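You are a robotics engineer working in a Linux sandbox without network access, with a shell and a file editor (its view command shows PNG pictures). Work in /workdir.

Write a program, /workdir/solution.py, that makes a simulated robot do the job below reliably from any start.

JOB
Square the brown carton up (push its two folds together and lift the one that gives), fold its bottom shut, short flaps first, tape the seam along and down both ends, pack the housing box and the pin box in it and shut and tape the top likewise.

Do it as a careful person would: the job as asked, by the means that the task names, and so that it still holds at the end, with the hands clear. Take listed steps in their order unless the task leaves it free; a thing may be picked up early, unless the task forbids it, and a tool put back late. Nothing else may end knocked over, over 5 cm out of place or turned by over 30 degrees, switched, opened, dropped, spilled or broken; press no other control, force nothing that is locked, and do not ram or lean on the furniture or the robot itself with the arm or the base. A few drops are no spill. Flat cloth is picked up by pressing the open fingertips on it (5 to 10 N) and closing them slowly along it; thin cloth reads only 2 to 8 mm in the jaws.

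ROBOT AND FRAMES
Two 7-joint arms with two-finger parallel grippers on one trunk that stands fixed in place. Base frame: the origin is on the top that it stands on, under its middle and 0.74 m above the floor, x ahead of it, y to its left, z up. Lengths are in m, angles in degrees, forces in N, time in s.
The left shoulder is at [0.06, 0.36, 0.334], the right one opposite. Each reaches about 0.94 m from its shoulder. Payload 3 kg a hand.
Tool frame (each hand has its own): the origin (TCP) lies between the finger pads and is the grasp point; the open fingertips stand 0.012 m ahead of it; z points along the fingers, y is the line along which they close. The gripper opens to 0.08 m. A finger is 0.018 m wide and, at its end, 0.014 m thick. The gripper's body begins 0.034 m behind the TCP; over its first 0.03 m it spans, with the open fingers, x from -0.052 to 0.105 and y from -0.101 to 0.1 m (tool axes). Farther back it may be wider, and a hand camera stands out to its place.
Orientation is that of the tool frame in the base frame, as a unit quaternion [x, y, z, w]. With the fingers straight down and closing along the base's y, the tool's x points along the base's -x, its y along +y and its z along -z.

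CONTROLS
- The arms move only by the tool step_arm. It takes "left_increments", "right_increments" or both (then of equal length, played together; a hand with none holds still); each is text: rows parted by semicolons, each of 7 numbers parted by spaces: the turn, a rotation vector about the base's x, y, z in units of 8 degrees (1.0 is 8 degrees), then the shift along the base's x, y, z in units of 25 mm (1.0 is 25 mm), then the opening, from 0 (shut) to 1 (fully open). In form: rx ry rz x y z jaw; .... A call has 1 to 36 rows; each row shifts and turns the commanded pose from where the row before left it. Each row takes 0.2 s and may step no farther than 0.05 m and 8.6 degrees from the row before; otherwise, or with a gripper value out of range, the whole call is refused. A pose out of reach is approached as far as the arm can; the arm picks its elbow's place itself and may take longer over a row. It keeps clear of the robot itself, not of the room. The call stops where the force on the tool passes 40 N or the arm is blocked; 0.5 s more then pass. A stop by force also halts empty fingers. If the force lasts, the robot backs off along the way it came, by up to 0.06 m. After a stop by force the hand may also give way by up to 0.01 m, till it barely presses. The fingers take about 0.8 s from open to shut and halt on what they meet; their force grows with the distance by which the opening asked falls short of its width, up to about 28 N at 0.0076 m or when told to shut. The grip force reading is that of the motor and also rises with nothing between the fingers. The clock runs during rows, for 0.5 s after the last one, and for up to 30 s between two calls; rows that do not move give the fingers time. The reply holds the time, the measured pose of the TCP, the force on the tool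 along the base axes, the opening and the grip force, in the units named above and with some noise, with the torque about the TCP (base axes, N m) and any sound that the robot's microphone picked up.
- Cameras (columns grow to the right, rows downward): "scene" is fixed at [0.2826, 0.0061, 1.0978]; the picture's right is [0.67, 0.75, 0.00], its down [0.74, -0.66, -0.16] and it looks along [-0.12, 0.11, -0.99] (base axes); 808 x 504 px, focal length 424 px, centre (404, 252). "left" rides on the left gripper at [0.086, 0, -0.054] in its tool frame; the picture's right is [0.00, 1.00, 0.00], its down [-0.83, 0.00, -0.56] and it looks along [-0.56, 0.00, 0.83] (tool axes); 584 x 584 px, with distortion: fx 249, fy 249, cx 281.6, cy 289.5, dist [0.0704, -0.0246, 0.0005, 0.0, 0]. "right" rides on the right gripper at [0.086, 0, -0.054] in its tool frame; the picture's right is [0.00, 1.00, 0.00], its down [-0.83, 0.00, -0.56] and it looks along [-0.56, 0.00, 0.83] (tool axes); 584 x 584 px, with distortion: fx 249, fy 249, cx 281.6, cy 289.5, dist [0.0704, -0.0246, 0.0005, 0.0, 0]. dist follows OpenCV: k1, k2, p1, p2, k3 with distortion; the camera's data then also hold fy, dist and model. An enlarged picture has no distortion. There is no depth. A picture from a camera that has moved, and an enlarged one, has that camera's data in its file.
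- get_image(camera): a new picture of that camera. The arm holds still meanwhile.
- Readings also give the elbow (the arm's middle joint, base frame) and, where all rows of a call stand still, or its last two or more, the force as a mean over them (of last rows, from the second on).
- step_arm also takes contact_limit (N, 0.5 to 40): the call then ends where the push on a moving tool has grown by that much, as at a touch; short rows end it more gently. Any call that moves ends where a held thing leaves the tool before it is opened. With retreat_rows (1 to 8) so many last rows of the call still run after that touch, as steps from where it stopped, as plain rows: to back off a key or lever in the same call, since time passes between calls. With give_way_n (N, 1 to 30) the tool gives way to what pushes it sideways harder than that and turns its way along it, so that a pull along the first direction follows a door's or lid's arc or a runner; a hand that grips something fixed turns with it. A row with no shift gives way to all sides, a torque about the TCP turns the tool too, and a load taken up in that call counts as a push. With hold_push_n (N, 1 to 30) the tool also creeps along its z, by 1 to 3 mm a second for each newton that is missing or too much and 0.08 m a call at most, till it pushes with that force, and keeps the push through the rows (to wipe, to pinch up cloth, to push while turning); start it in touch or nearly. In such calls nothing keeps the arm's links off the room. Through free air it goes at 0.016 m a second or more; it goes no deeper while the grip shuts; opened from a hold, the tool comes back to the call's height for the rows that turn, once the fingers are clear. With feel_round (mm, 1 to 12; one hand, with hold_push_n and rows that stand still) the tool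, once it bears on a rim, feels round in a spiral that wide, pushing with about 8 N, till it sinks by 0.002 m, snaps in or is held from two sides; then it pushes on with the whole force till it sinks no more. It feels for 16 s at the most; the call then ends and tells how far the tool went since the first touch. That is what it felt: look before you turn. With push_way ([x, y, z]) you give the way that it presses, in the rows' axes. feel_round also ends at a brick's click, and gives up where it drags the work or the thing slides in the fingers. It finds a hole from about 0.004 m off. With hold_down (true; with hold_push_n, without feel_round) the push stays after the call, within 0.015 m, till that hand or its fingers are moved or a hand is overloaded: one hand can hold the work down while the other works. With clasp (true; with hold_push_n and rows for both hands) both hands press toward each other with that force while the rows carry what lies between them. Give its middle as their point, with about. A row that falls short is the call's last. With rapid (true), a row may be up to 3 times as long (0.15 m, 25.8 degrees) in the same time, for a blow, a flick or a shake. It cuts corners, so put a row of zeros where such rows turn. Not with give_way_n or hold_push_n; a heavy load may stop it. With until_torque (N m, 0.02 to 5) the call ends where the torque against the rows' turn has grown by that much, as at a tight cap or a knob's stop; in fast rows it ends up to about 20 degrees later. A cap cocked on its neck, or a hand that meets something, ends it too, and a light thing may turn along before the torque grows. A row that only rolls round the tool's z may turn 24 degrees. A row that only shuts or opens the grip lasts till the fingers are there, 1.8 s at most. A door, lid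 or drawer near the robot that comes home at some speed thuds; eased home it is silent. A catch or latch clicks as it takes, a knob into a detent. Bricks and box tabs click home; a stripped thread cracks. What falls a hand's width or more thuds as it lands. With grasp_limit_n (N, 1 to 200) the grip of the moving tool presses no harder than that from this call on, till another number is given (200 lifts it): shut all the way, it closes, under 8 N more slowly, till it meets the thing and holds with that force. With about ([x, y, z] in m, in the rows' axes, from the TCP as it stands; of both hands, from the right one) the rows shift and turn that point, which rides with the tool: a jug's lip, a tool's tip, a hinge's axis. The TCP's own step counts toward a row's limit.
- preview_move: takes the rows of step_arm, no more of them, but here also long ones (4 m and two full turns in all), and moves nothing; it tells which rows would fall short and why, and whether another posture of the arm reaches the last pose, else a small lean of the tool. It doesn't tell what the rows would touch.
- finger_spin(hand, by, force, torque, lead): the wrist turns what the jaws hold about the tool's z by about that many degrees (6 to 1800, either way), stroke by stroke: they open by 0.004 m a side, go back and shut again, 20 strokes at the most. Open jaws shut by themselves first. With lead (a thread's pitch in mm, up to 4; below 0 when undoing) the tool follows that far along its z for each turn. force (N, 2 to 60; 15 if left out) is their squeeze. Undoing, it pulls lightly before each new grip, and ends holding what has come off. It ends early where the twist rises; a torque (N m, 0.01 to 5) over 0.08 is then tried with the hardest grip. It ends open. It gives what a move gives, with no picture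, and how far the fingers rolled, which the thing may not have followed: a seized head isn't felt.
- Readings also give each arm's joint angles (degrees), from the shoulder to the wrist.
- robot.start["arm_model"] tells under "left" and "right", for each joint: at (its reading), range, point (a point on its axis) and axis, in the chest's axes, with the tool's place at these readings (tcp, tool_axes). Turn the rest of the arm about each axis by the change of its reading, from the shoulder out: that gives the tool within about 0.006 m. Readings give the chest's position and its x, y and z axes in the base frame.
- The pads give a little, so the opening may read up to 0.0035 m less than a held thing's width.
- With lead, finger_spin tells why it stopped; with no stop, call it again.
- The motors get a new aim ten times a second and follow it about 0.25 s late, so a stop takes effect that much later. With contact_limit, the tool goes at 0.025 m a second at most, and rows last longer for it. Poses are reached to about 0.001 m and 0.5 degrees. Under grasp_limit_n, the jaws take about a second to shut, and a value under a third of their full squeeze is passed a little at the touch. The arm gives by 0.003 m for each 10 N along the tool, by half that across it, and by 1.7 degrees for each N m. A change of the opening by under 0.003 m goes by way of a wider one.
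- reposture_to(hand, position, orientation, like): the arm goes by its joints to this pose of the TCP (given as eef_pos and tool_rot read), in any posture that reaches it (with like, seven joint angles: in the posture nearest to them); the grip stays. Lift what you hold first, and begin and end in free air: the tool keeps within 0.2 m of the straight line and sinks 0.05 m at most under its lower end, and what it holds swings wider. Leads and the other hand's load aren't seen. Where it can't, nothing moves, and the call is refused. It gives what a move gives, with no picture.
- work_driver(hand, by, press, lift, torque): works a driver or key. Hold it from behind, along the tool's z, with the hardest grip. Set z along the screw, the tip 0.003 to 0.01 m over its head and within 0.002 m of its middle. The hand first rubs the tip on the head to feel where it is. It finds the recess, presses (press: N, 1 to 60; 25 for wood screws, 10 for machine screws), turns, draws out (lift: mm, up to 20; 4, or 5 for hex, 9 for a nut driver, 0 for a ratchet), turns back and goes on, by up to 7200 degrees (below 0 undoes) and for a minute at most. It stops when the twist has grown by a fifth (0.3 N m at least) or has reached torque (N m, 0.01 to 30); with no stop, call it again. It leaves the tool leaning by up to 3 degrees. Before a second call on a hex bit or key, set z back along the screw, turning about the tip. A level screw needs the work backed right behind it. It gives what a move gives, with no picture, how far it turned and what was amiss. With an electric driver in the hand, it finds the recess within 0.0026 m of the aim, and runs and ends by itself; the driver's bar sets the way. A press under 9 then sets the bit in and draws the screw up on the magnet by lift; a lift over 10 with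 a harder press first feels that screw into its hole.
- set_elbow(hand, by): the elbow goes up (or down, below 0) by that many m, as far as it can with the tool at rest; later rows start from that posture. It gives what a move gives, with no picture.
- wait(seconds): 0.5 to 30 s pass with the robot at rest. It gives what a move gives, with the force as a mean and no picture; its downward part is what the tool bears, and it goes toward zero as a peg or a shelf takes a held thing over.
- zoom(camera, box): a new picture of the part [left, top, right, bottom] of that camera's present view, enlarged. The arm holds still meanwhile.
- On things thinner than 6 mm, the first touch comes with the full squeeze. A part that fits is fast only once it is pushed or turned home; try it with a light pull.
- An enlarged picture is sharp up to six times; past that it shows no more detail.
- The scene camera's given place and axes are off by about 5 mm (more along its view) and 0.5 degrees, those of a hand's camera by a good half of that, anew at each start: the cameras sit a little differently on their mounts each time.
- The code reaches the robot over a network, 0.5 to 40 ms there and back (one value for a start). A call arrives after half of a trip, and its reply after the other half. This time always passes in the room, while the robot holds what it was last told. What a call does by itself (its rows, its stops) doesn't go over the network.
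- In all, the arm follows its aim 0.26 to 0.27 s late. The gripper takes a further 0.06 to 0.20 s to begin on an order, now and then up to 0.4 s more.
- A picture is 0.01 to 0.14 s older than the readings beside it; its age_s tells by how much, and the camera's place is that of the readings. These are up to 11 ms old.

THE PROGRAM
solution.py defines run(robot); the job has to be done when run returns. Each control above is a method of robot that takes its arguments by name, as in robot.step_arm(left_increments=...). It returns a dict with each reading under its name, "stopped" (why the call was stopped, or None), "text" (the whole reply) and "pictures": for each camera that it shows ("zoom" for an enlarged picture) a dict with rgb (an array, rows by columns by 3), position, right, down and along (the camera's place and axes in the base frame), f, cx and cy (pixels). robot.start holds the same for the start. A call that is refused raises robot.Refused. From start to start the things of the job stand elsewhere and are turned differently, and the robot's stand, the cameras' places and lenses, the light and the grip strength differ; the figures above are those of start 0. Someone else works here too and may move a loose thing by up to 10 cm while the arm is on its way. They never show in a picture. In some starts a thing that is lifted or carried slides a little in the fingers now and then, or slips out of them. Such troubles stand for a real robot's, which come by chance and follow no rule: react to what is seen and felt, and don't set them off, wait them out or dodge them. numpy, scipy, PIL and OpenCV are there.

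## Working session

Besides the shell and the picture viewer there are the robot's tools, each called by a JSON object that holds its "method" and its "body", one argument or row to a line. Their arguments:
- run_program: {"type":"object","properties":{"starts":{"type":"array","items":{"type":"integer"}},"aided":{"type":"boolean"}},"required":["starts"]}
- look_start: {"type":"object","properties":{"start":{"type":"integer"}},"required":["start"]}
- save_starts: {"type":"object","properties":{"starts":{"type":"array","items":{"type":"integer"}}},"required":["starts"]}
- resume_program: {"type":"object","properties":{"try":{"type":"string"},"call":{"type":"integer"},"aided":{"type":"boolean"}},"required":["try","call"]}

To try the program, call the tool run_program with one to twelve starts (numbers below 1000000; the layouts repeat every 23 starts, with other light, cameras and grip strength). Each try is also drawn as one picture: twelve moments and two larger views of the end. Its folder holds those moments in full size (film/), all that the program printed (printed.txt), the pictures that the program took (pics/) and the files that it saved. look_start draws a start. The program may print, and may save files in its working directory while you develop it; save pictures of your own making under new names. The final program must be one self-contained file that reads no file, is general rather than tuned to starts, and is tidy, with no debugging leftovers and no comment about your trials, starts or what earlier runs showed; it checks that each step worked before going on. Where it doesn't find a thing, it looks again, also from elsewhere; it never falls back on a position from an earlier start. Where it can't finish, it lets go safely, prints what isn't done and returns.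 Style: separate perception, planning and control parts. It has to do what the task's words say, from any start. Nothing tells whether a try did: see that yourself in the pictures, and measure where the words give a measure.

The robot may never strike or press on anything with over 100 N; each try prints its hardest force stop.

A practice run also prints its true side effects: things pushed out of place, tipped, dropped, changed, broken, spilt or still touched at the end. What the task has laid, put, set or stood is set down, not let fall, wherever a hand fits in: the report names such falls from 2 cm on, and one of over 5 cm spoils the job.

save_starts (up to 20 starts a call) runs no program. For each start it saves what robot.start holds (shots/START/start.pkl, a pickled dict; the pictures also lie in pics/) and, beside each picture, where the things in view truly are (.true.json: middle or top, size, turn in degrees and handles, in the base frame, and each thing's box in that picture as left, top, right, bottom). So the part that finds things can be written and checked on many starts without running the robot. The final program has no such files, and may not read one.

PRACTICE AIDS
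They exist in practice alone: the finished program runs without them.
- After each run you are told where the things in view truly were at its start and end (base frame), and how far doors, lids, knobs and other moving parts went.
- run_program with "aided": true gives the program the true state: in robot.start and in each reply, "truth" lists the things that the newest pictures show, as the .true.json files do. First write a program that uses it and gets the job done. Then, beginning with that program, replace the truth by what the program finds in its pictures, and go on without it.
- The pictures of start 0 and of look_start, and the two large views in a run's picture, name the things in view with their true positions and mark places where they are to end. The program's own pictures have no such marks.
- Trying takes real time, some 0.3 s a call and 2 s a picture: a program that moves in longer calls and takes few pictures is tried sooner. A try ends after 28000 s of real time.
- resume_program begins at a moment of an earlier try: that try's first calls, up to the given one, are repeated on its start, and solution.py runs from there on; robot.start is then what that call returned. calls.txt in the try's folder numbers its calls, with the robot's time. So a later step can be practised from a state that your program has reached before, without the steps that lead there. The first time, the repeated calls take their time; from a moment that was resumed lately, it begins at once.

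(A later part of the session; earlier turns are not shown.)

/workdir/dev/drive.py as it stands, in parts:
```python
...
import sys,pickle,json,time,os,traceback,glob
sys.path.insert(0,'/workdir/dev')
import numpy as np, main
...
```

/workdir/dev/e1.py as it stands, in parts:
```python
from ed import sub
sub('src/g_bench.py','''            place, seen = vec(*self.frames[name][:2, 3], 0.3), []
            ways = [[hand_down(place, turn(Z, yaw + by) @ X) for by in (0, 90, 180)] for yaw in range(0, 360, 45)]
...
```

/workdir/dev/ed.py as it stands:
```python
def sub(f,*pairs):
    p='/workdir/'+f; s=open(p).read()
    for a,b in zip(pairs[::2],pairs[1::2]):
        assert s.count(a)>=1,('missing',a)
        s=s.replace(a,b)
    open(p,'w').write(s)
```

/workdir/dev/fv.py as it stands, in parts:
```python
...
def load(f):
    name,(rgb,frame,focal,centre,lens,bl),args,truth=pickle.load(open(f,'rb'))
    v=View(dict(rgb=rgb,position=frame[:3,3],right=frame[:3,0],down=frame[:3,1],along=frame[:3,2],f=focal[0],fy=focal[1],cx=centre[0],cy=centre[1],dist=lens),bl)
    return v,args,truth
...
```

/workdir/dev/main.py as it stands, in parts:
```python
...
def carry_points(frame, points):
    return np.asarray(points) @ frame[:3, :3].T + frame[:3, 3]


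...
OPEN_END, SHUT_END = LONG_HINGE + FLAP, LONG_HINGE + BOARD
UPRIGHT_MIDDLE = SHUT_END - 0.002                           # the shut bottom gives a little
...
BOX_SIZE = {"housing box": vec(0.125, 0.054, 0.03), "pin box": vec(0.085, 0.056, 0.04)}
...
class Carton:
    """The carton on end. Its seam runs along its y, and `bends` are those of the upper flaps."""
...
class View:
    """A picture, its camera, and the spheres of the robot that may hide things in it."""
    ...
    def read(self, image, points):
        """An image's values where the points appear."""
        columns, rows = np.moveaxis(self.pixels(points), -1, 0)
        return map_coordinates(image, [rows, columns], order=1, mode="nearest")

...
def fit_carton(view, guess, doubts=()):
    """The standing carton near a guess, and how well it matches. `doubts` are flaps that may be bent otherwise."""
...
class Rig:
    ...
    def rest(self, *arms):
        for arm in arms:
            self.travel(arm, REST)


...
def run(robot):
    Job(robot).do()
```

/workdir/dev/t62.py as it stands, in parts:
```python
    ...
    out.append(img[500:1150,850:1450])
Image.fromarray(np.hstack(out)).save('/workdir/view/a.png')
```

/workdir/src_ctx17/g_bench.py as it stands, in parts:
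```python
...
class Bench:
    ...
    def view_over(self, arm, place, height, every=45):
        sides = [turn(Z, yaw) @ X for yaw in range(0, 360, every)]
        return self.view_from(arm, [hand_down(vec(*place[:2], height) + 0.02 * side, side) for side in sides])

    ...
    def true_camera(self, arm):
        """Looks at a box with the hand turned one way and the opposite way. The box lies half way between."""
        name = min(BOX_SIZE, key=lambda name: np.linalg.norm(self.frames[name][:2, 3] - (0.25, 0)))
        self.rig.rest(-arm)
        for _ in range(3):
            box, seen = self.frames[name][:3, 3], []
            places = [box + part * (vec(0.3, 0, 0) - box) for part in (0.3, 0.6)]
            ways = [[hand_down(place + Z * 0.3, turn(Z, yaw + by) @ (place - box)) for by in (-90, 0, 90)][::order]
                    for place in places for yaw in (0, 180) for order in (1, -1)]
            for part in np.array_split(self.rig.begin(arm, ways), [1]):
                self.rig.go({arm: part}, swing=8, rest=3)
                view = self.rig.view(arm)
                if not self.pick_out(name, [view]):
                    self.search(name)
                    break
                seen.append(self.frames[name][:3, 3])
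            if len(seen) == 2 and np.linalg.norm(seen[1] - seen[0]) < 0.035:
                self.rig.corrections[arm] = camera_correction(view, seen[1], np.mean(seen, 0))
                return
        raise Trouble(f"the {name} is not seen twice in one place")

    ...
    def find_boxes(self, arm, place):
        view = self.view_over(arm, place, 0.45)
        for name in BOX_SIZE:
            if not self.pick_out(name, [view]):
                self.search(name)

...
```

```bash
cd /workdir; cat src/c_see.py
```

```text
# ======================================================================================
# Perception
# ======================================================================================

# Colour: hue range (degrees, in the plane of log red/green and log blue/green), least tint,
# and whether its patches are convex.
COLOURS = {"brown": (-72, -35, 0.26, False), "red": (-25, 15, 0.33, False), "gun": (-68, 15, 0.22, False),
           "green": (170, 225, 0.2, True), "blue": (90, 135, 0.24, True)}


def tint_of(rgb):
    """Each pixel's colour as a complex number, with the picture's grey at zero."""
    light = np.log(cv2.GaussianBlur(rgb.astype(np.float32), (0, 0), 0.8) + 6)
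    tint = light[..., 0] - light[..., 1] + 1j * (light[..., 2] - light[..., 1])
    pale = tint[(rgb[..., 1] > 50) & (rgb.max(-1) < 245) & (np.abs(tint + 0.07j) < 0.22)]
    if len(pale) < 500:
        return tint
    grey = np.median(pale.real) + 1j * np.percentile(pale.imag, 75)
    return tint - pale[np.argsort(np.abs(pale - grey))[:len(pale) // 3]].mean()


class View:
    """A picture, its camera, and the spheres of the robot that may hide things in it."""

    def __init__(self, picture, blockers, correction=np.eye(4)):
        self.rgb = np.asarray(picture["rgb"])
        self.tint = tint_of(self.rgb)
        self.frame = pose(picture["position"], np.column_stack([picture[k] for k in ("right", "down", "along")])) @ correction
        self.focal = vec(picture["f"], picture.get("fy", picture["f"]))
        self.centre = vec(picture["cx"], picture["cy"])
        self.lens = picture.get("dist", (0, 0, 0, 0, 0))
        self.blockers = blockers
        self._masks, self._distances = {}, {}

    def _plane(self, points):
        local = (points - self.frame[:3, 3]) @ self.frame[:3, :3]
        return local[..., :2] / np.maximum(local[..., 2:], 1e-3)

    def pixels(self, points):
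        plane = self._plane(points)
        r2 = np.minimum((plane ** 2).sum(-1, keepdims=True), 3.0)
        k1, k2, p1, p2, k3 = self.lens
        skew = vec(p2, p1)
        plane = plane * (1 + r2 * (k1 + r2 * (k2 + r2 * k3)) + 2 * (plane @ skew)[..., None]) + r2 * skew
        return self.centre + self.focal * plane

    def read(self, image, points):
        """An image's values where the points appear."""
        columns, rows = np.moveaxis(self.pixels(points), -1, 0)
        return map_coordinates(image, [rows, columns], order=1, mode="nearest")

    def framed(self, points):
        pixels = self.pixels(points)
        return np.all((pixels > 4) & (pixels < vec(*self.rgb.shape[1::-1]) - 5), -1)

    def shows(self, points):
        """Which of the points lie in the picture with no part of the robot before them."""
        rays, centres = points - self.frame[:3, 3], self.blockers[:, :3] - self.frame[:3, 3]
        nearest = np.clip(rays @ centres.T / (rays ** 2).sum(1)[:, None], 0, 1)
        misses = np.linalg.norm(rays[:, None] * nearest[..., None] - centres, axis=-1) > self.blockers[:, 3]
        return self.framed(points) & misses.all(1)

    def mask(self, colour):
        if colour not in self._masks:
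            low, high, least, convex = COLOURS[colour]
            hue = (np.degrees(np.angle(self.tint)) - low) % 360
            raw = ((hue < high - low) & (np.abs(self.tint) > least)).astype(np.uint8)
            raw = cv2.morphologyEx(raw, cv2.MORPH_CLOSE, np.ones((5, 5), np.uint8))
            filled = np.zeros_like(raw)
            for contour in cv2.findContours(raw, cv2.RETR_EXTERNAL, cv2.CHAIN_APPROX_SIMPLE)[0]:
                if cv2.contourArea(contour) > 20:
                    cv2.fillPoly(filled, [cv2.convexHull(contour) if convex else contour], 1)
            self._masks[colour] = filled
        return self._masks[colour]

    def edge_distance(self, colour, points):
        """How many pixels the points lie outside the colour's patches (negative inside)."""
        if colour not in self._distances:
            mask = self.mask(colour)
            inside, outside = (cv2.distanceTransform(m, cv2.DIST_L2, cv2.DIST_MASK_PRECISE) for m in (mask, 1 - mask))
            signed = np.clip(np.where(mask > 0, 0.5 - inside, outside - 0.5), -500, 500)
            self._distances[colour] = cv2.GaussianBlur(signed, (0, 0), 1.0)
        return self.read(self._distances[colour], points)

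    def outline(self, solids):
        """Points on the solids' common outline, as weights of their corners."""
        flat = [(self._plane(solid) * self.focal).astype(np.float32) for solid in solids]
        rings = [cv2.convexHull(points, returnPoints=False)[:, 0] for points in flat]
        firsts = np.cumsum([0] + [len(solid) for solid in solids])
        weights = []
        for solid, points, ring, first in zip(solids, flat, rings, firsts):
            others = [p[r] for p, r in zip(flat, rings) if p is not points]
            for a, b in zip(ring, np.roll(ring, -1)):
                edge = points[b] - points[a]
                outward = vec(edge[1], -edge[0]) / (np.linalg.norm(edge) + 1e-9)
                count = int(min(np.linalg.norm(edge) / 5, 50) + 0.5)
                for part in (np.arange(count) + 0.5) / max(count, 1):
                    probe = self._plane(solid[a] * (1 - part) + solid[b] * part) * self.focal + 2.5 * outward
                    if all(cv2.pointPolygonTest(other, tuple(probe), False) < 0 for other in others):
                        weights.append(np.zeros(firsts[-1]))
                        weights[-1][[first + a, first + b]] = 1 - part, part
        return np.reshape(weights, (-1, firsts[-1]))

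    def patches(self, colour, height, least_area):
        """The colour's patches, taken to lie at a height: corners (x, y) of each, largest first."""
        cell = 0.004
        grid = np.stack([*np.mgrid[-0.3:0.8:cell, -0.95:0.95:cell]], -1)
        points = np.dstack([grid, np.full(grid.shape[:2], height)])
        top_view = (self.read(self.mask(colour), points) * self.framed(points)).astype(np.uint8)
        contours = cv2.findContours(top_view, cv2.RETR_EXTERNAL, cv2.CHAIN_APPROX_SIMPLE)[0]
        large = [c for c in contours if cv2.contourArea(c) * cell ** 2 > least_area]
        return [grid[c[:, 0, 1], c[:, 0, 0]].astype(np.float32) for c in sorted(large, key=cv2.contourArea)[::-1]]


@dataclass
class Match:
    values: np.ndarray
    agreement: float                     # share of the visible outline that lies on the colour's edge
    visible: float                       # share of the outline that is in view
    stray: float = 1.0                   # share of the visible outline that lies far from that edge
    size: np.ndarray = None              # of a box, as it lies

    def good(self, agreement=0.7, visible=0.6):
        return self.agreement >= agreement and self.visible >= visible


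def fit(view, colour, shape_of, guess, spread, reach=20):
    """Lays a shape's outline on the edge of a colour, by robust Gauss-Newton steps.

    shape_of(values) gives the solids, and `spread` tells how far each value may be from
    its guess. Edges farther than about `reach` pixels don't draw the outline.
    """
    def misses(trial):
        return view.edge_distance(colour, shown @ np.vstack(shape_of(trial)))

    guess, spread = np.array(guess, float), np.array(spread, float)
    values = guess.copy()
    for scale in np.r_[np.geomspace(reach, 1.2, 12), 1.2, 1.2]:
        solids = shape_of(values)
        outline, corners = view.outline(solids), np.vstack(solids)
        shown = outline[view.shows(outline @ corners)]
        if len(shown) < 12:
            return Match(values, 0.0, 0.0)
        now = misses(values)
        slopes = np.column_stack([(misses(values + 0.01 * step) - now) / 0.01 for step in np.diag(spread)])
        now = now - np.clip(np.median(now), 0, 2)        # blur makes a colour's patch a little small
        trust = 1 / (scale * 1.5 * (1 + (now / scale / 1.5) ** 2)) ** 2
        values = values - spread * np.linalg.solve(slopes.T @ (slopes * trust[:, None]) + np.eye(len(guess)),
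                                                   slopes.T @ (trust * now) + (values - guess) / spread)
    near = max(2.5, 0.0025 * view.focal[0] / np.linalg.norm(corners.mean(0) - view.frame[:3, 3]))
    return Match(values, np.mean(np.abs(now) < near), len(shown) / len(outline), np.mean(np.abs(now) > 8))


def rectangle_of(patch):
    """Middle (x, y) of a patch and the direction of its long side."""
    (x, y), (a, b), angle = cv2.minAreaRect(patch)
    return vec(x, y, angle if a > b else angle + 90)


def placed(frame, solids):
    return [carry_points(frame, solid) for solid in solids]


def fit_on_table(view, colour, solids, guesses, height=0.0):
    """The best match (x, y, yaw) of a rigid shape, tried from each guess."""
    def shape_of(values):
        return placed(moved(flat_pose(*values), Z * height), solids)
    matches = [fit(view, colour, shape_of, guess, (0.04, 0.04, 20)) for guess in guesses]
    return max(matches, key=lambda m: m.agreement * min(m.visible, 0.5), default=Match(np.zeros(3), 0.0, 0.0))


def find_box(view, colour, size, floor=0.0):
    patches = view.patches(colour, floor + size[2], 0.3 * size[0] * size[1])[:3]
    return replace(fit_on_table(view, colour, box_shape(size), [rectangle_of(patch) for patch in patches], floor), size=size)


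def find_gun(view):
    """Takes each red patch for the roll's hub and swings the handle round it."""
    along_handle = np.linspace(HANDLE.mean(0) - X * 0.06, HANDLE.mean(0) + X * 0.06, 12)
    guesses = []
    for patch in view.patches("red", 2 * GUN_HALF_THICKNESS, 0.0015)[:4]:
        hub = rectangle_of(patch)[:2]
        trials = [vec(*(hub - (turn(Z, yaw) @ ROLL)[:2]), yaw) for yaw in range(0, 360, 4)]
        hits = [view.read(view.mask("red"), carry_points(flat_pose(*t), along_handle) + Z * 0.04).mean() for t in trials]
        if max(hits) > 0.3:
            guesses.append(trials[np.argmax(hits)])
    return fit_on_table(view, "gun", gun_shape(), guesses, GUN_HALF_THICKNESS)


def find_flat_carton(view):
    """The flat carton's middle, and the yaw at which its length runs along y."""
    guesses = []
    for patch in view.patches("brown", 2 * BOARD, 0.04)[:2]:
        x, y, yaw = rectangle_of(patch)
        guesses += [(x, y + shift, wrap(yaw, 90)) for shift in (0, -0.05, 0.05)]
    return fit_on_table(view, "brown", placed(pose(-Y * WIDTH / 2), tube_shape(2, LEFT)), guesses)


def giving_side(view, frame):
    """The side of the fold that gives: the slits in the flat carton's upper layer lie off it."""
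    def darkest(side):
        band = np.array([[(x, -side * (LENGTH - WIDTH) / 2 + dy, 3 * BOARD) for dy in np.arange(-0.014, 0.015, 0.001)]
                         for x in np.r_[0.065:0.125:0.01, -0.125:-0.065:0.01]])
        band = carry_points(frame, band)
        shades = view.read(view.rgb[..., 0], band[view.shows(band[:, 14])]).astype(float)
        return np.median(shades.min(1) / (np.median(shades, 1) + 1)) if len(shades) else 1.0
    return min((LEFT, RIGHT), key=darkest)


def find_leaflet(views):
    """Sweeps a leaning sheet through the views till its small brown drawings coincide.

    Returns the sheet's frame and the span along it in which it may stand, or None.
    """
    def drawings(view):
        _, labels, stats, _ = cv2.connectedComponentsWithStats(view.mask("brown"))
        return (stats[:, cv2.CC_STAT_AREA] < 3000)[labels].astype(np.uint8)

    def shared(frame):
        points = carry_points(frame, sheet)
        return sheet[np.all([view.read(mask, points) * view.framed(points) for view, mask in zip(views, masks)], 0), 1]

    masks = [drawings(view) for view in views]
    sheet = np.array([(0, y, z) for y in np.arange(-0.5, 0.5, 0.008) for z in np.arange(0.03, 0.26, 0.012)])
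    frames = [flat_pose(x, 0, yaw) @ pose(rotation=turn(Y, LEAFLET_LEAN))
              for x in np.arange(0.3, 0.6, 0.006) for yaw in range(-24, 25, 2)]
    frame = max(frames, key=lambda f: len(shared(f)))
    found = shared(frame)
    if len(found) < 60:
        return None
    first, last = np.percentile(found, (3, 97))
    return frame, last + 0.02 - LEAFLET_WIDTH, first - 0.02 + LEAFLET_WIDTH


def brown_shifts(view, place):
    """Shifts that lead from a place to itself and to the middle of each large brown patch at its height."""
    return [np.zeros(2)] + [rectangle_of(patch)[:2] - place[:2] for patch in view.patches("brown", place[2], 0.02)[:2]]


def first_good(matches):
    """The first of the matches that leaves no doubt, or else the best one."""
    seen = []
    for match in matches:
        if match.good(0.85):
            return match
        seen.append(match)
    return max(seen, key=lambda match: match.agreement * min(match.visible, 0.6))


def fit_tube(view, frame, side, opening):
    """The carton on its long wall, near a frame: values x, y, yaw and how far it is open."""
    def shape_of(values):
        return placed(flat_pose(*values[:3]), tube_shape(values[3], side))
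    middle = carry_points(frame, tube_shape(opening, side)[0].mean(0))
    return first_good(fit(view, "brown", shape_of, (*frame[:2, 3] + shift, yaw_of(frame), guess), (0.04, 0.04, 15, 10), 40)
                      for shift in brown_shifts(view, middle) for guess in dict.fromkeys((opening, 2, 20, 50, 90)))


def fit_carton(view, guess, doubts=()):
    """The standing carton near a guess, and how well it matches. `doubts` are flaps that may be bent otherwise."""
    def carton_of(values):
        return Carton(*values[:3], guess.middle, values[3], dict(zip(guess.bends, values[4:])))

    def match_with(shift, bends):
        return fit(view, "brown", lambda values: carton_of(values).shape(),
                   [*vec(guess.x, guess.y) + shift, guess.yaw, guess.shear, *bends.values()],
                   [0.04, 0.04, 15, 3 if max(bends.values()) > 80 else 10, *(6 if 10 < b < 80 else 1 for b in bends.values())], 40)

    states = [guess.bends] + [{**guess.bends, flap: bend} for flap in doubts
                              for bend in ((0, 22, SPRUNG) if flap in LONG_FLAPS else (0, SPRUNG)) if abs(bend - guess.bends[flap]) > 12]
    if doubts == LONG_FLAPS:
        states += [{**guess.bends, **dict.fromkeys(doubts, bend)} for bend in (SPRUNG, 90)]
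    match = first_good(max((match_with(shift, bends) for bends in states), key=lambda m: m.agreement - 2 * m.stray)
                       for shift in brown_shifts(view, vec(guess.x, guess.y, guess.top)))
    return carton_of(match.values), match


def camera_correction(view, seen, true):
    """The shift and tilt of a camera, in its own frame, which share the move of a place from `seen` to `true`."""
    seen, true = carry_points(np.linalg.inv(view.frame), [seen, true])
    half = (true - seen) / 2
    return pose(half, turn(np.cross(seen, half) / (seen @ seen), np.degrees(1)))


def tape_share(view, carton, places, across):
    """The share of places on the carton whose colour differs from the bare board on both sides."""
    points = carry_points(carton.frame, [[vec(*place) + X * x for x in (-across, 0, across)] for place in places])
    points = points[view.shows(points.reshape(-1, 3)).reshape(-1, 3).all(1)]
    if len(points) < len(places) / 2:
        return 0.0
    tint = view.read(cv2.blur(view.tint.real, (5, 5)), points) + 1j * view.read(cv2.blur(view.tint.imag, (5, 5)), points)
    return np.mean(np.abs(tint[:, ::2] - tint[:, 1:2]).min(1) > 0.065)


def seam_taped(view, carton):
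    return tape_share(view, carton, [(0, y, carton.top) for y in np.linspace(-0.105, 0.105, 15)], 0.05) > 0.9


def end_taped(view, carton, end):
    places = [(0, end * (LENGTH / 2 + BOARD), carton.top - depth) for depth in np.linspace(0.018, 0.04, 10)]
    return tape_share(view, carton, places, 0.05) > 0.75
```

```bash
cd /workdir; cat src/b_shapes.py; python3 - <<'E'
import json,glob
for f in sorted(glob.glob('runs/104_start92/pics/*.json')):
    p=json.load(open(f)); print(f.split('/')[-1],[round(v,3) for v in p['position']],[round(v,2) for v in p['along']])
E
```

```text
# ======================================================================================
# The things' shapes: each is a list of convex solids, given by their corners
# ======================================================================================

GUN, CARTON = "tape gun", "carton"

LENGTH, WIDTH, BOARD, FLAP = 0.24, 0.17, 0.004, 0.086      # the carton, between its hinges
SHORT_HINGE, LONG_HINGE = 0.047, 0.0505                     # from the walls' middle
OPEN_END, SHUT_END = LONG_HINGE + FLAP, LONG_HINGE + BOARD
UPRIGHT_MIDDLE = SHUT_END - 0.002                           # the shut bottom gives a little
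SHORT_FLAPS, LONG_FLAPS = ("+y", "-y"), ("+x", "-x")
SPRUNG, CREASED = 46, 95                                    # where a flap rests once folded level, and once pinched
FOLDED = 35                                                 # a flap bent less than this has not been down

BOX_SIZE = {"housing box": vec(0.125, 0.054, 0.03), "pin box": vec(0.085, 0.056, 0.04)}
BOX_COLOUR = {"housing box": "blue", "pin box": "green"}

LEAFLET_WIDTH, LEAFLET_HEIGHT, LEAFLET_LEAN = 0.42, 0.3, 28

# The gun's frame: x toward its nose, z up as it lies, the origin at half its thickness.
GUN_HALF_THICKNESS = 0.029
ROLLER, ROLLER_RADIUS = vec(0.1415, -0.049, 0), 0.012
ROLL, ROLL_RADIUS = vec(0.0375, 0.011, 0), 0.0535
HANDLE = cuboid((-0.152, -0.026, -0.015), (-0.018, -0.004, 0.015))
GUN_SPHERES = np.array([[x, -0.015, 0, 0.02] for x in (-0.135, -0.1, -0.07)]
                       + [[*ROLL + 0.028 * vec(cos(a), sin(a), 0), 0.031] for a in range(0, 360, 60)]
                       + [[0.1, -0.03, 0, 0.03], [*ROLLER, 0.025]])


def tube_section(opening):
    """Hinges (y, z) of the carton on its long wall: near fold, foot, far fold, shoulder."""
    rise = WIDTH * vec(cos(opening), sin(opening))
    near, foot = vec(-LENGTH / 2, BOARD), vec(LENGTH / 2, BOARD)
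    return np.array([near, foot, foot + rise, near + rise])


def tube_shape(opening, side):
    """The carton on its long wall, with the fold that gives on the given side."""
    hinges, slant = tube_section(opening), vec(sin(opening), -cos(opening)) / 4
    outward = BOARD * np.array([(0, -1), slant, (0, 1), -slant])
    corners = np.vstack([hinges + outward, np.roll(hinges, -1, 0) + outward])
    return [np.array([[x, side * y, z] for x in (-OPEN_END, OPEN_END) for y, z in corners])]


@dataclass
class Carton:
    """The carton on end. Its seam runs along its y, and `bends` are those of the upper flaps."""
    x: float
    y: float
    yaw: float
    middle: float                        # height of the walls' middle
    shear: float = 0.0
    bends: dict = field(default_factory=lambda: dict.fromkeys(SHORT_FLAPS + LONG_FLAPS, 0.0))

    @property
    def frame(self):
        return flat_pose(self.x, self.y, self.yaw)

    @property
    def top(self):
        return self.middle + SHUT_END

    @property
    def shut(self):
        return replace(self, bends=dict.fromkeys(self.bends, 90.0))

    def hinge(self, flap):
        """A flap's hinge in the carton's frame: x runs along it, y points into the carton."""
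        sign, across = (1 if flap[0] == "+" else -1), turn(Z, self.shear) @ X
        if flap in SHORT_FLAPS:
            return pose(sign * Y * LENGTH / 2 + Z * (self.middle + SHORT_HINGE), axes(Z, -sign * across))
        return pose(sign * across * WIDTH / 2 + Z * (self.middle + LONG_HINGE), axes(Z, sign * Y))

    def boards(self):
        """The four walls, then the four upper flaps: each as a frame and its corners in that frame."""
        walls, flaps = [], []
        for flap, bend in self.bends.items():
            hinge = self.frame @ self.hinge(flap)
            half = (WIDTH if flap in SHORT_FLAPS else LENGTH) / 2
            walls.append((hinge, cuboid((-half, -BOARD, -hinge[2, 3]), (half, 0, 0))))
            flaps.append((hinge @ pose(rotation=turn(X, -bend)), cuboid((0.002 - half, -BOARD, 0), (half - 0.002, 0, FLAP))))
        return walls + flaps

    def shape(self):
        solids = [carry_points(*board) for board in self.boards()]
        return [np.vstack(solids[:4])] + solids[4:]


def box_shape(size):
    return [cuboid(size * (-0.5, -0.5, 0), size * (0.5, 0.5, 1))]


def gun_shape():
    rim = [ROLL + ROLL_RADIUS * vec(cos(a), sin(a), 0) + Z * z for a in range(0, 360, 15) for z in (-0.024, 0.024)]
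    return [HANDLE, np.array(rim)]
000_left.json [0.354, 0.507, 0.376] [0.56, 0.0, -0.83]
000_right.json [0.443, 0.041, 0.321] [0.56, 0.0, -0.83]
000_scene.json [0.351, 0.02, 1.082] [-0.16, 0.06, -0.98]
007_left.json [0.233, 0.131, 0.573] [0.57, -0.0, -0.82]
014_left.json [0.356, 0.361, 0.534] [-0.56, -0.0, -0.83]
016_right.json [0.234, -0.13, 0.574] [0.56, -0.0, -0.83]
022_right.json [0.356, -0.36, 0.535] [-0.56, 0.0, -0.83]
031_right.json [0.331, -0.112, 0.355] [-0.48, 0.29, -0.83]
034_right.json [0.186, -0.021, 0.353] [0.48, -0.3, -0.82]
041_left.json [0.184, -0.021, 0.354] [0.48, -0.3, -0.83]
044_left.json [0.329, -0.114, 0.355] [-0.47, 0.3, -0.83]
051_left.json [0.158, -0.121, 0.218] [0.31, -0.47, -0.83]
069_left.json [0.087, -0.059, 0.171] [-0.49, -0.56, -0.67]
083_left.json [0.186, -0.038, 0.227] [0.09, -0.56, -0.83]
097_right.json [0.183, -0.242, 0.504] [0.39, -0.4, -0.83]
105_scene.json [0.351, 0.02, 1.082] [-0.16, 0.06, -0.98]
108_scene.json [0.351, 0.02, 1.082] [-0.16, 0.06, -0.98]
112_right.json [0.22, 0.171, 0.415] [-0.4, 0.4, -0.83]
126_right.json [0.342, 0.029, 0.415] [-0.56, 0.0, -0.83]
150_right.json [0.235, 0.136, 0.415] [0.0, -0.56, -0.83]
204_right.json [0.456, -0.034, 0.444] [-0.56, -0.0, -0.83]
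206_right.json [0.333, -0.393, 0.504] [-0.4, 0.4, -0.82]
233_right.json [0.275, -0.075, 0.498] [-0.4, 0.4, -0.83]
236_right.json [0.272, -0.076, 0.498] [-0.4, 0.4, -0.83]
247_right.json [0.304, -0.001, 0.498] [-0.56, 0.0, -0.83]
265_left.json [0.198, 0.101, 0.496] [0.0, -0.56, -0.83]
278_left.json [0.304, 0.004, 0.497] [-0.56, 0.0, -0.83]
296_right.json [0.092, 0.004, 0.497] [0.56, -0.0, -0.83]
311_right.json [0.306, -0.009, 0.498] [-0.56, 0.0, -0.83]
326_right.json [0.093, -0.008, 0.498] [0.56, 0.0, -0.83]
329_right.json [0.09, -0.01, 0.498] [0.56, 0.0, -0.83]
342_right.json [0.2, -0.057, 0.498] [0.0, 0.56, -0.83]
363_left.json [0.037, 0.66, 0.413] [0.4, -0.4, -0.83]
466_right.json [0.198, -0.061, 0.498] [0.0, 0.56, -0.83]
474_right.json [0.219, 0.286, 0.326] [0.04, -0.56, -0.83]
482_left.json [0.214, -0.18, 0.324] [0.21, 0.52, -0.83]
488_right.json [0.197, -0.059, 0.498] [0.0, 0.56, -0.83]
498_right.json [0.2, -0.106, 0.498] [-0.0, 0.57, -0.82]
509_right.json [0.201, -0.106, 0.498] [0.0, 0.56, -0.83]
519_right.json [0.201, -0.107, 0.498] [-0.0, 0.57, -0.82]
521_right.json [0.183, -0.394, 0.505] [0.4, 0.4, -0.82]
544_right.json [0.126, -0.075, 0.414] [0.4, 0.39, -0.83]
547_right.json [0.127, -0.075, 0.414] [0.4, 0.39, -0.83]
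552_left.json [0.316, -0.265, 0.218] [-0.56, 0.0, -0.83]
566_right.json [0.202, -0.107, 0.413] [-0.0, 0.57, -0.82]
568_right.json [0.202, -0.107, 0.413] [-0.0, 0.57, -0.82]
575_left.json [0.345, -0.366, 0.228] [-0.56, 0.0, -0.83]
591_right.json [0.201, -0.107, 0.414] [0.0, 0.56, -0.83]
593_right.json [0.202, -0.107, 0.414] [0.0, 0.56, -0.83]
604_right.json [0.307, -0.001, 0.414] [-0.56, 0.0, -0.83]
622_left.json [0.2, 0.1, 0.412] [-0.0, -0.56, -0.83]
634_left.json [0.093, -0.004, 0.412] [0.57, -0.0, -0.82]
652_right.json [0.094, -0.002, 0.413] [0.56, 0.0, -0.83]
666_right.json [0.307, -0.006, 0.414] [-0.56, 0.0, -0.83]
681_right.json [0.092, -0.008, 0.413] [0.56, -0.0, -0.83]
684_right.json [0.092, -0.008, 0.413] [0.56, -0.0, -0.83]
696_right.json [0.19, -0.056, 0.413] [0.0, 0.56, -0.83]
706_right.json [0.19, -0.056, 0.413] [-0.0, 0.56, -0.83]
727_left.json [0.039, 0.662, 0.414] [0.4, -0.4, -0.83]
815_right.json [0.19, -0.062, 0.413] [-0.0, 0.56, -0.83]
819_right.json [0.274, 0.272, 0.241] [-0.26, -0.5, -0.83]
827_left.json [0.258, -0.184, 0.24] [-0.22, 0.52, -0.83]
```

```bash
cd /workdir; cat > dev/ends.py <<'E'
"""ends.py run_dir_prefixes... : rectified seam and end walls of both tapings, one row a start"""
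import sys,json,glob,os; sys.path.insert(0,'/workdir/dev')
from main import *
from PIL import Image
def load(f):
    p=json.load(open(f)); p['rgb']=np.array(Image.open(f[:-4]+'png').convert('RGB')); return View(p,np.zeros((0,4)))
def rect(v,c,P):
    Q=carry_points(c.frame,P.reshape(-1,3)).reshape(P.shape)
    im=np.stack([v.read(v.rgb[...,k].astype(float),Q) for k in range(3)],-1)
    return np.clip(im*235/max(np.percentile(im,99),120),0,255).astype(np.uint8)
S=0.00095
def row(run):
    fs=sorted(glob.glob(run+'/pics/*.json'),key=lambda f:int(os.path.basename(f).split('_')[0])); J=[json.load(open(f)) for f in fs]; out=[]
    for middle in (OPEN_END,UPRIGHT_MIDDLE):
        z=middle+SHUT_END+0.134
        I=[i for i in range(10,len(fs)-1) if all(abs(J[k]['position'][2]-z)<0.006 and 0.15<abs(J[k]['position'][1])<0.32 and abs(J[k]['along'][1])>0.45 for k in (i,i+1))]
        if not I: out+=[np.zeros((150,720,3),np.uint8)]; continue
        i=I[-1]; v=load(fs[i-1]); y=(J[i]['position'][1]+J[i+1]['position'][1])/2
        c,m=fit_carton(v,Carton(0.19,y,0,middle).shut)
        u,w=np.meshgrid(np.arange(-150,150)*S,np.arange(-75,75)*S*1.4); ims=[rect(v,c,np.stack([w,u,np.full_like(u,c.top)],-1))]
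        for k in (i,i+1):
            end=np.sign(J[k]['position'][1]-y); u,d=np.meshgrid(np.arange(-105,105)*S,np.arange(-20,130)*S*0.8)
            im=rect(load(fs[k]),c,np.stack([u,np.full_like(u,end*0.124),c.top-d],-1))
            for cm in range(0,10,2): im[20+int(cm/100/S/0.8),:14]=255
            ims.append(im)
        out+=ims
    im=np.ascontiguousarray(np.hstack(out)); cv2.putText(im,run.split('/')[-1],(4,12),0,0.45,(255,255,0),1); return im
runs=[r for a in sys.argv[1:] for r in sorted(glob.glob(f'/workdir/runs/{a}*'))]
Image.fromarray(np.vstack([row(r) for r in runs])).save('/workdir/view/a.png')
E
python3 dev/ends.py 104 101_start74 101_start33 101_start35
```

```text
(no output)
```

View /workdir/view/a.png

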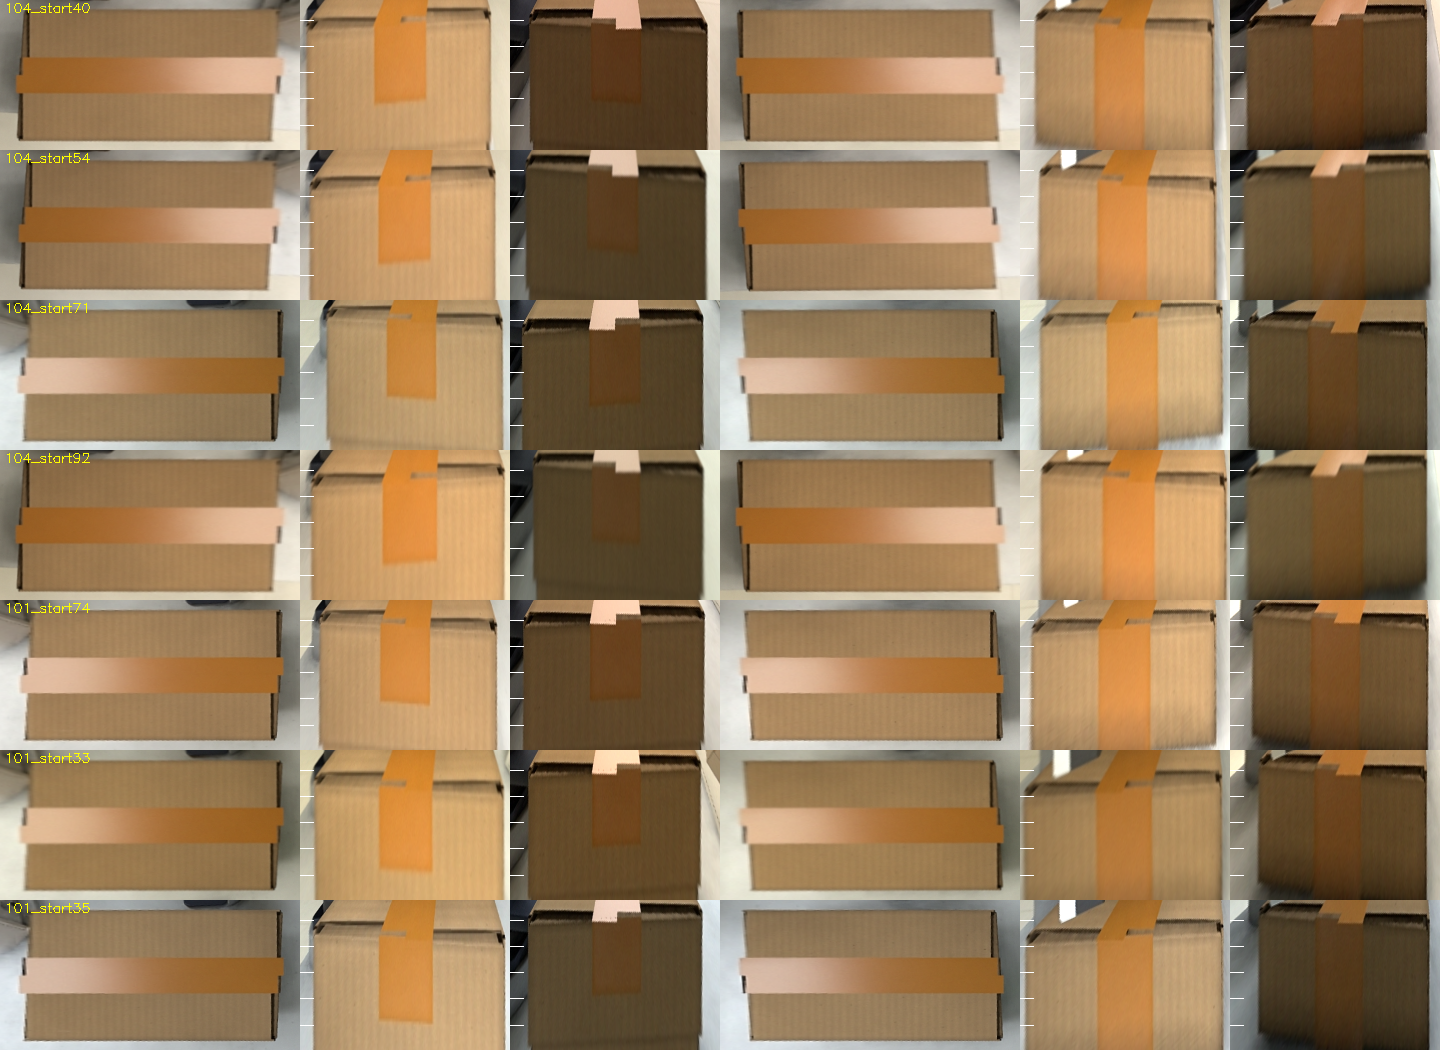

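```bash
cd /workdir; for s in 92 54 40 71; do echo $s; ls runs/104_start$s/pics/*scene.png | xargs -n1 basename | tr '\n' ' '; echo; done; python3 dev/sheet.py 104_92 97,206,521,105 -c 2 -h 500
```

```text
92
000_scene.png 105_scene.png 108_scene.png 
54
000_scene.png 102_scene.png 110_scene.png 123_scene.png 
40
000_scene.png 099_scene.png 101_scene.png 107_scene.png 
71
000_scene.png 095_scene.png 
['/workdir/runs/104_start92'] 4
```

View /workdir/view/a.png

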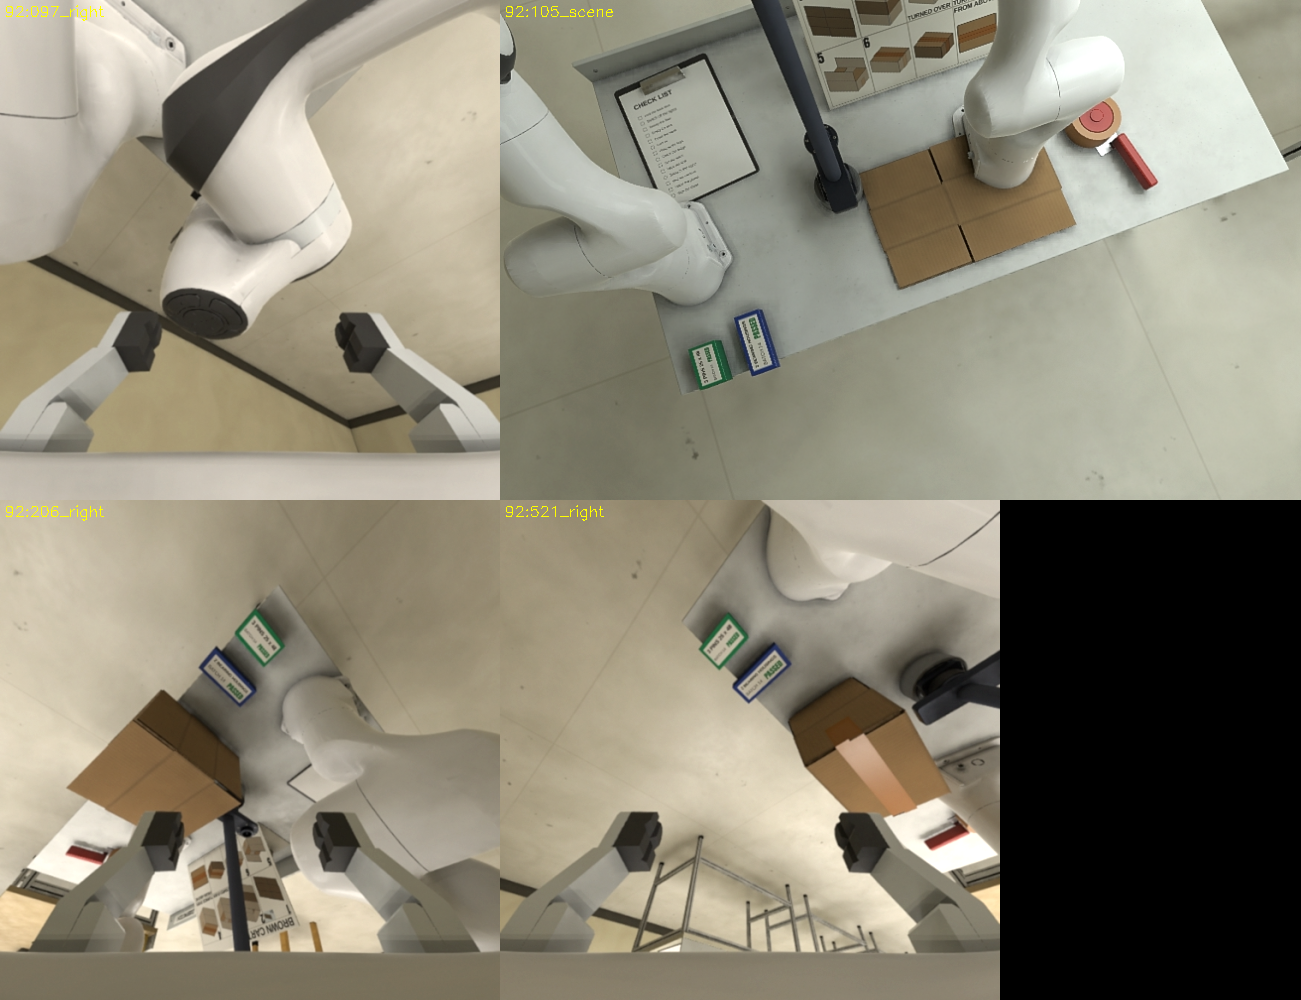

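```bash
cd /workdir; python3 - <<'E'
import sys; sys.path.insert(0,'dev')
from ed import sub
sub('src/g_bench.py','''        view = self.view_over(arm, place, 0.45)
        for name in BOX_SIZE:''','''        self.rig.rest(-arm)
        view = self.view_over(arm, place, 0.45)
        for name in BOX_SIZE:''')
E
grep -l "held thing left" runs/*/log.txt runs/*/printed.txt | head -30; echo; grep -H "^While" runs/09*/log.txt runs/1*/log.txt | cut -c1-190
```

```text
runs/076_start15/log.txt
runs/077_start6/log.txt
runs/081_start25/log.txt
runs/081_start27/log.txt
runs/081_start30/log.txt
runs/081_start38/log.txt
runs/089_start30/log.txt
runs/089_start38/log.txt
runs/089_start63/log.txt
runs/091_start34/log.txt
runs/091_start39/log.txt
runs/091_start47/log.txt
runs/100_start105/log.txt
runs/100_start118/log.txt
runs/101_start33/log.txt
runs/101_start35/log.txt
runs/101_start48/log.txt
runs/101_start74/log.txt
runs/015_start0/printed.txt

runs/091_start34/log.txt:While trying to fold the top's long flaps: a flap did not follow the fingertips.
runs/091_start36/log.txt:While trying to tape the bottom: the tape does not lie along the seam and down both ends.
runs/091_start36/log.txt:While trying to tape the bottom: the tape does not lie along the seam and down both ends.
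runs/091_start36/log.txt:While trying to tape the bottom: the tape does not lie along the seam and down both ends.
runs/091_start36/log.txt:While trying to tape the bottom: the tape does not lie along the seam and down both ends.
runs/091_start36/log.txt:While trying to tape the bottom: the tape does not lie along the seam and down both ends.
runs/091_start36/log.txt:While trying to tape the bottom: the tape does not lie along the seam and down both ends.
runs/091_start36/log.txt:While trying to tape the bottom: the tape does not lie along the seam and down both ends.
runs/091_start36/log.txt:While trying to tape the bottom: the tape does not lie along the seam and down both ends.
runs/091_start39/log.txt:While trying to tape the bottom: the tape does not lie along the seam and down both ends.
runs/091_start39/log.txt:While trying to tape the bottom: the right arm cannot get at it.
runs/091_start39/log.txt:While trying to tape the bottom: the right arm cannot get at it.
runs/091_start39/log.txt:While trying to tape the bottom: the right arm cannot get at it.
runs/091_start39/log.txt:While trying to tape the bottom: the right arm cannot get at it.
runs/091_start39/log.txt:While trying to tape the bottom: the right arm cannot get at it.
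runs/091_start39/log.txt:While trying to tape the bottom: the right arm cannot get at it.
runs/091_start39/log.txt:While trying to tape the bottom: the right arm cannot get at it.
runs/100_start118/log.txt:While trying to tape the bottom: stopped in row 4 (right hand): the force on the tool passed its limit at 44 N (the readings are from after the stop); the commanded
runs/100_start131/log.txt:While trying to fold the top's long flaps: a flap did not follow the fingertips.
runs/100_start62/log.txt:While trying to set the boxes aside: the pin box is out of reach.
runs/100_start62/log.txt:While trying to set the boxes aside: the pin box is out of reach.
runs/100_start62/log.txt:While trying to set the boxes aside: the pin box is out of reach.
runs/100_start62/log.txt:While trying to set the boxes aside: the pin box is out of reach.
runs/100_start62/log.txt:While trying to set the boxes aside: the pin box is out of reach.
runs/100_start62/log.txt:While trying to set the boxes aside: the pin box is out of reach.
runs/100_start62/log.txt:While trying to set the boxes aside: the pin box is out of reach.
runs/101_start33/log.txt:While trying to pack the boxes: a finger met something beside the pin box.
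runs/101_start35/log.txt:While trying to fold the bottom's long flaps: a flap did not follow the fingertips.
runs/101_start35/log.txt:While trying to fold the bottom's long flaps: the carton is not to be seen.
runs/101_start35/log.txt:While trying to tape the bottom: the fingertips did not find what they were to drag.
runs/101_start48/log.txt:While trying to turn the carton upright: stopped (left hand): the force on the tool passed its limit at 40 N (the readings are from after the stop); the commanded po
runs/101_start48/log.txt:While trying to turn the carton upright: stopped in row 4 (left hand): the force on the tool passed its limit at 47 N (the readings are from after the stop); the com
runs/101_start48/log.txt:While trying to turn the carton upright: stopped in row 5 (left hand): the force on the tool passed its limit at 56 N (the readings are from after the stop); the com
runs/101_start48/log.txt:While trying to pack the boxes: the housing box is out of reach.
runs/101_start48/log.txt:While trying to pack the boxes: the housing box is out of reach.
runs/101_start48/log.txt:While trying to pack the boxes: the housing box is out of reach.
runs/101_start48/log.txt:While trying to pack the boxes: the housing box is out of reach.
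runs/101_start48/log.txt:While trying to pack the boxes: the housing box is out of reach.
runs/101_start48/log.txt:While trying to pack the boxes: the housing box is out of reach.
runs/101_start48/log.txt:While trying to pack the boxes: the housing box is out of reach.
runs/101_start48/log.txt:While trying to pack the boxes: the housing box is out of reach.
```

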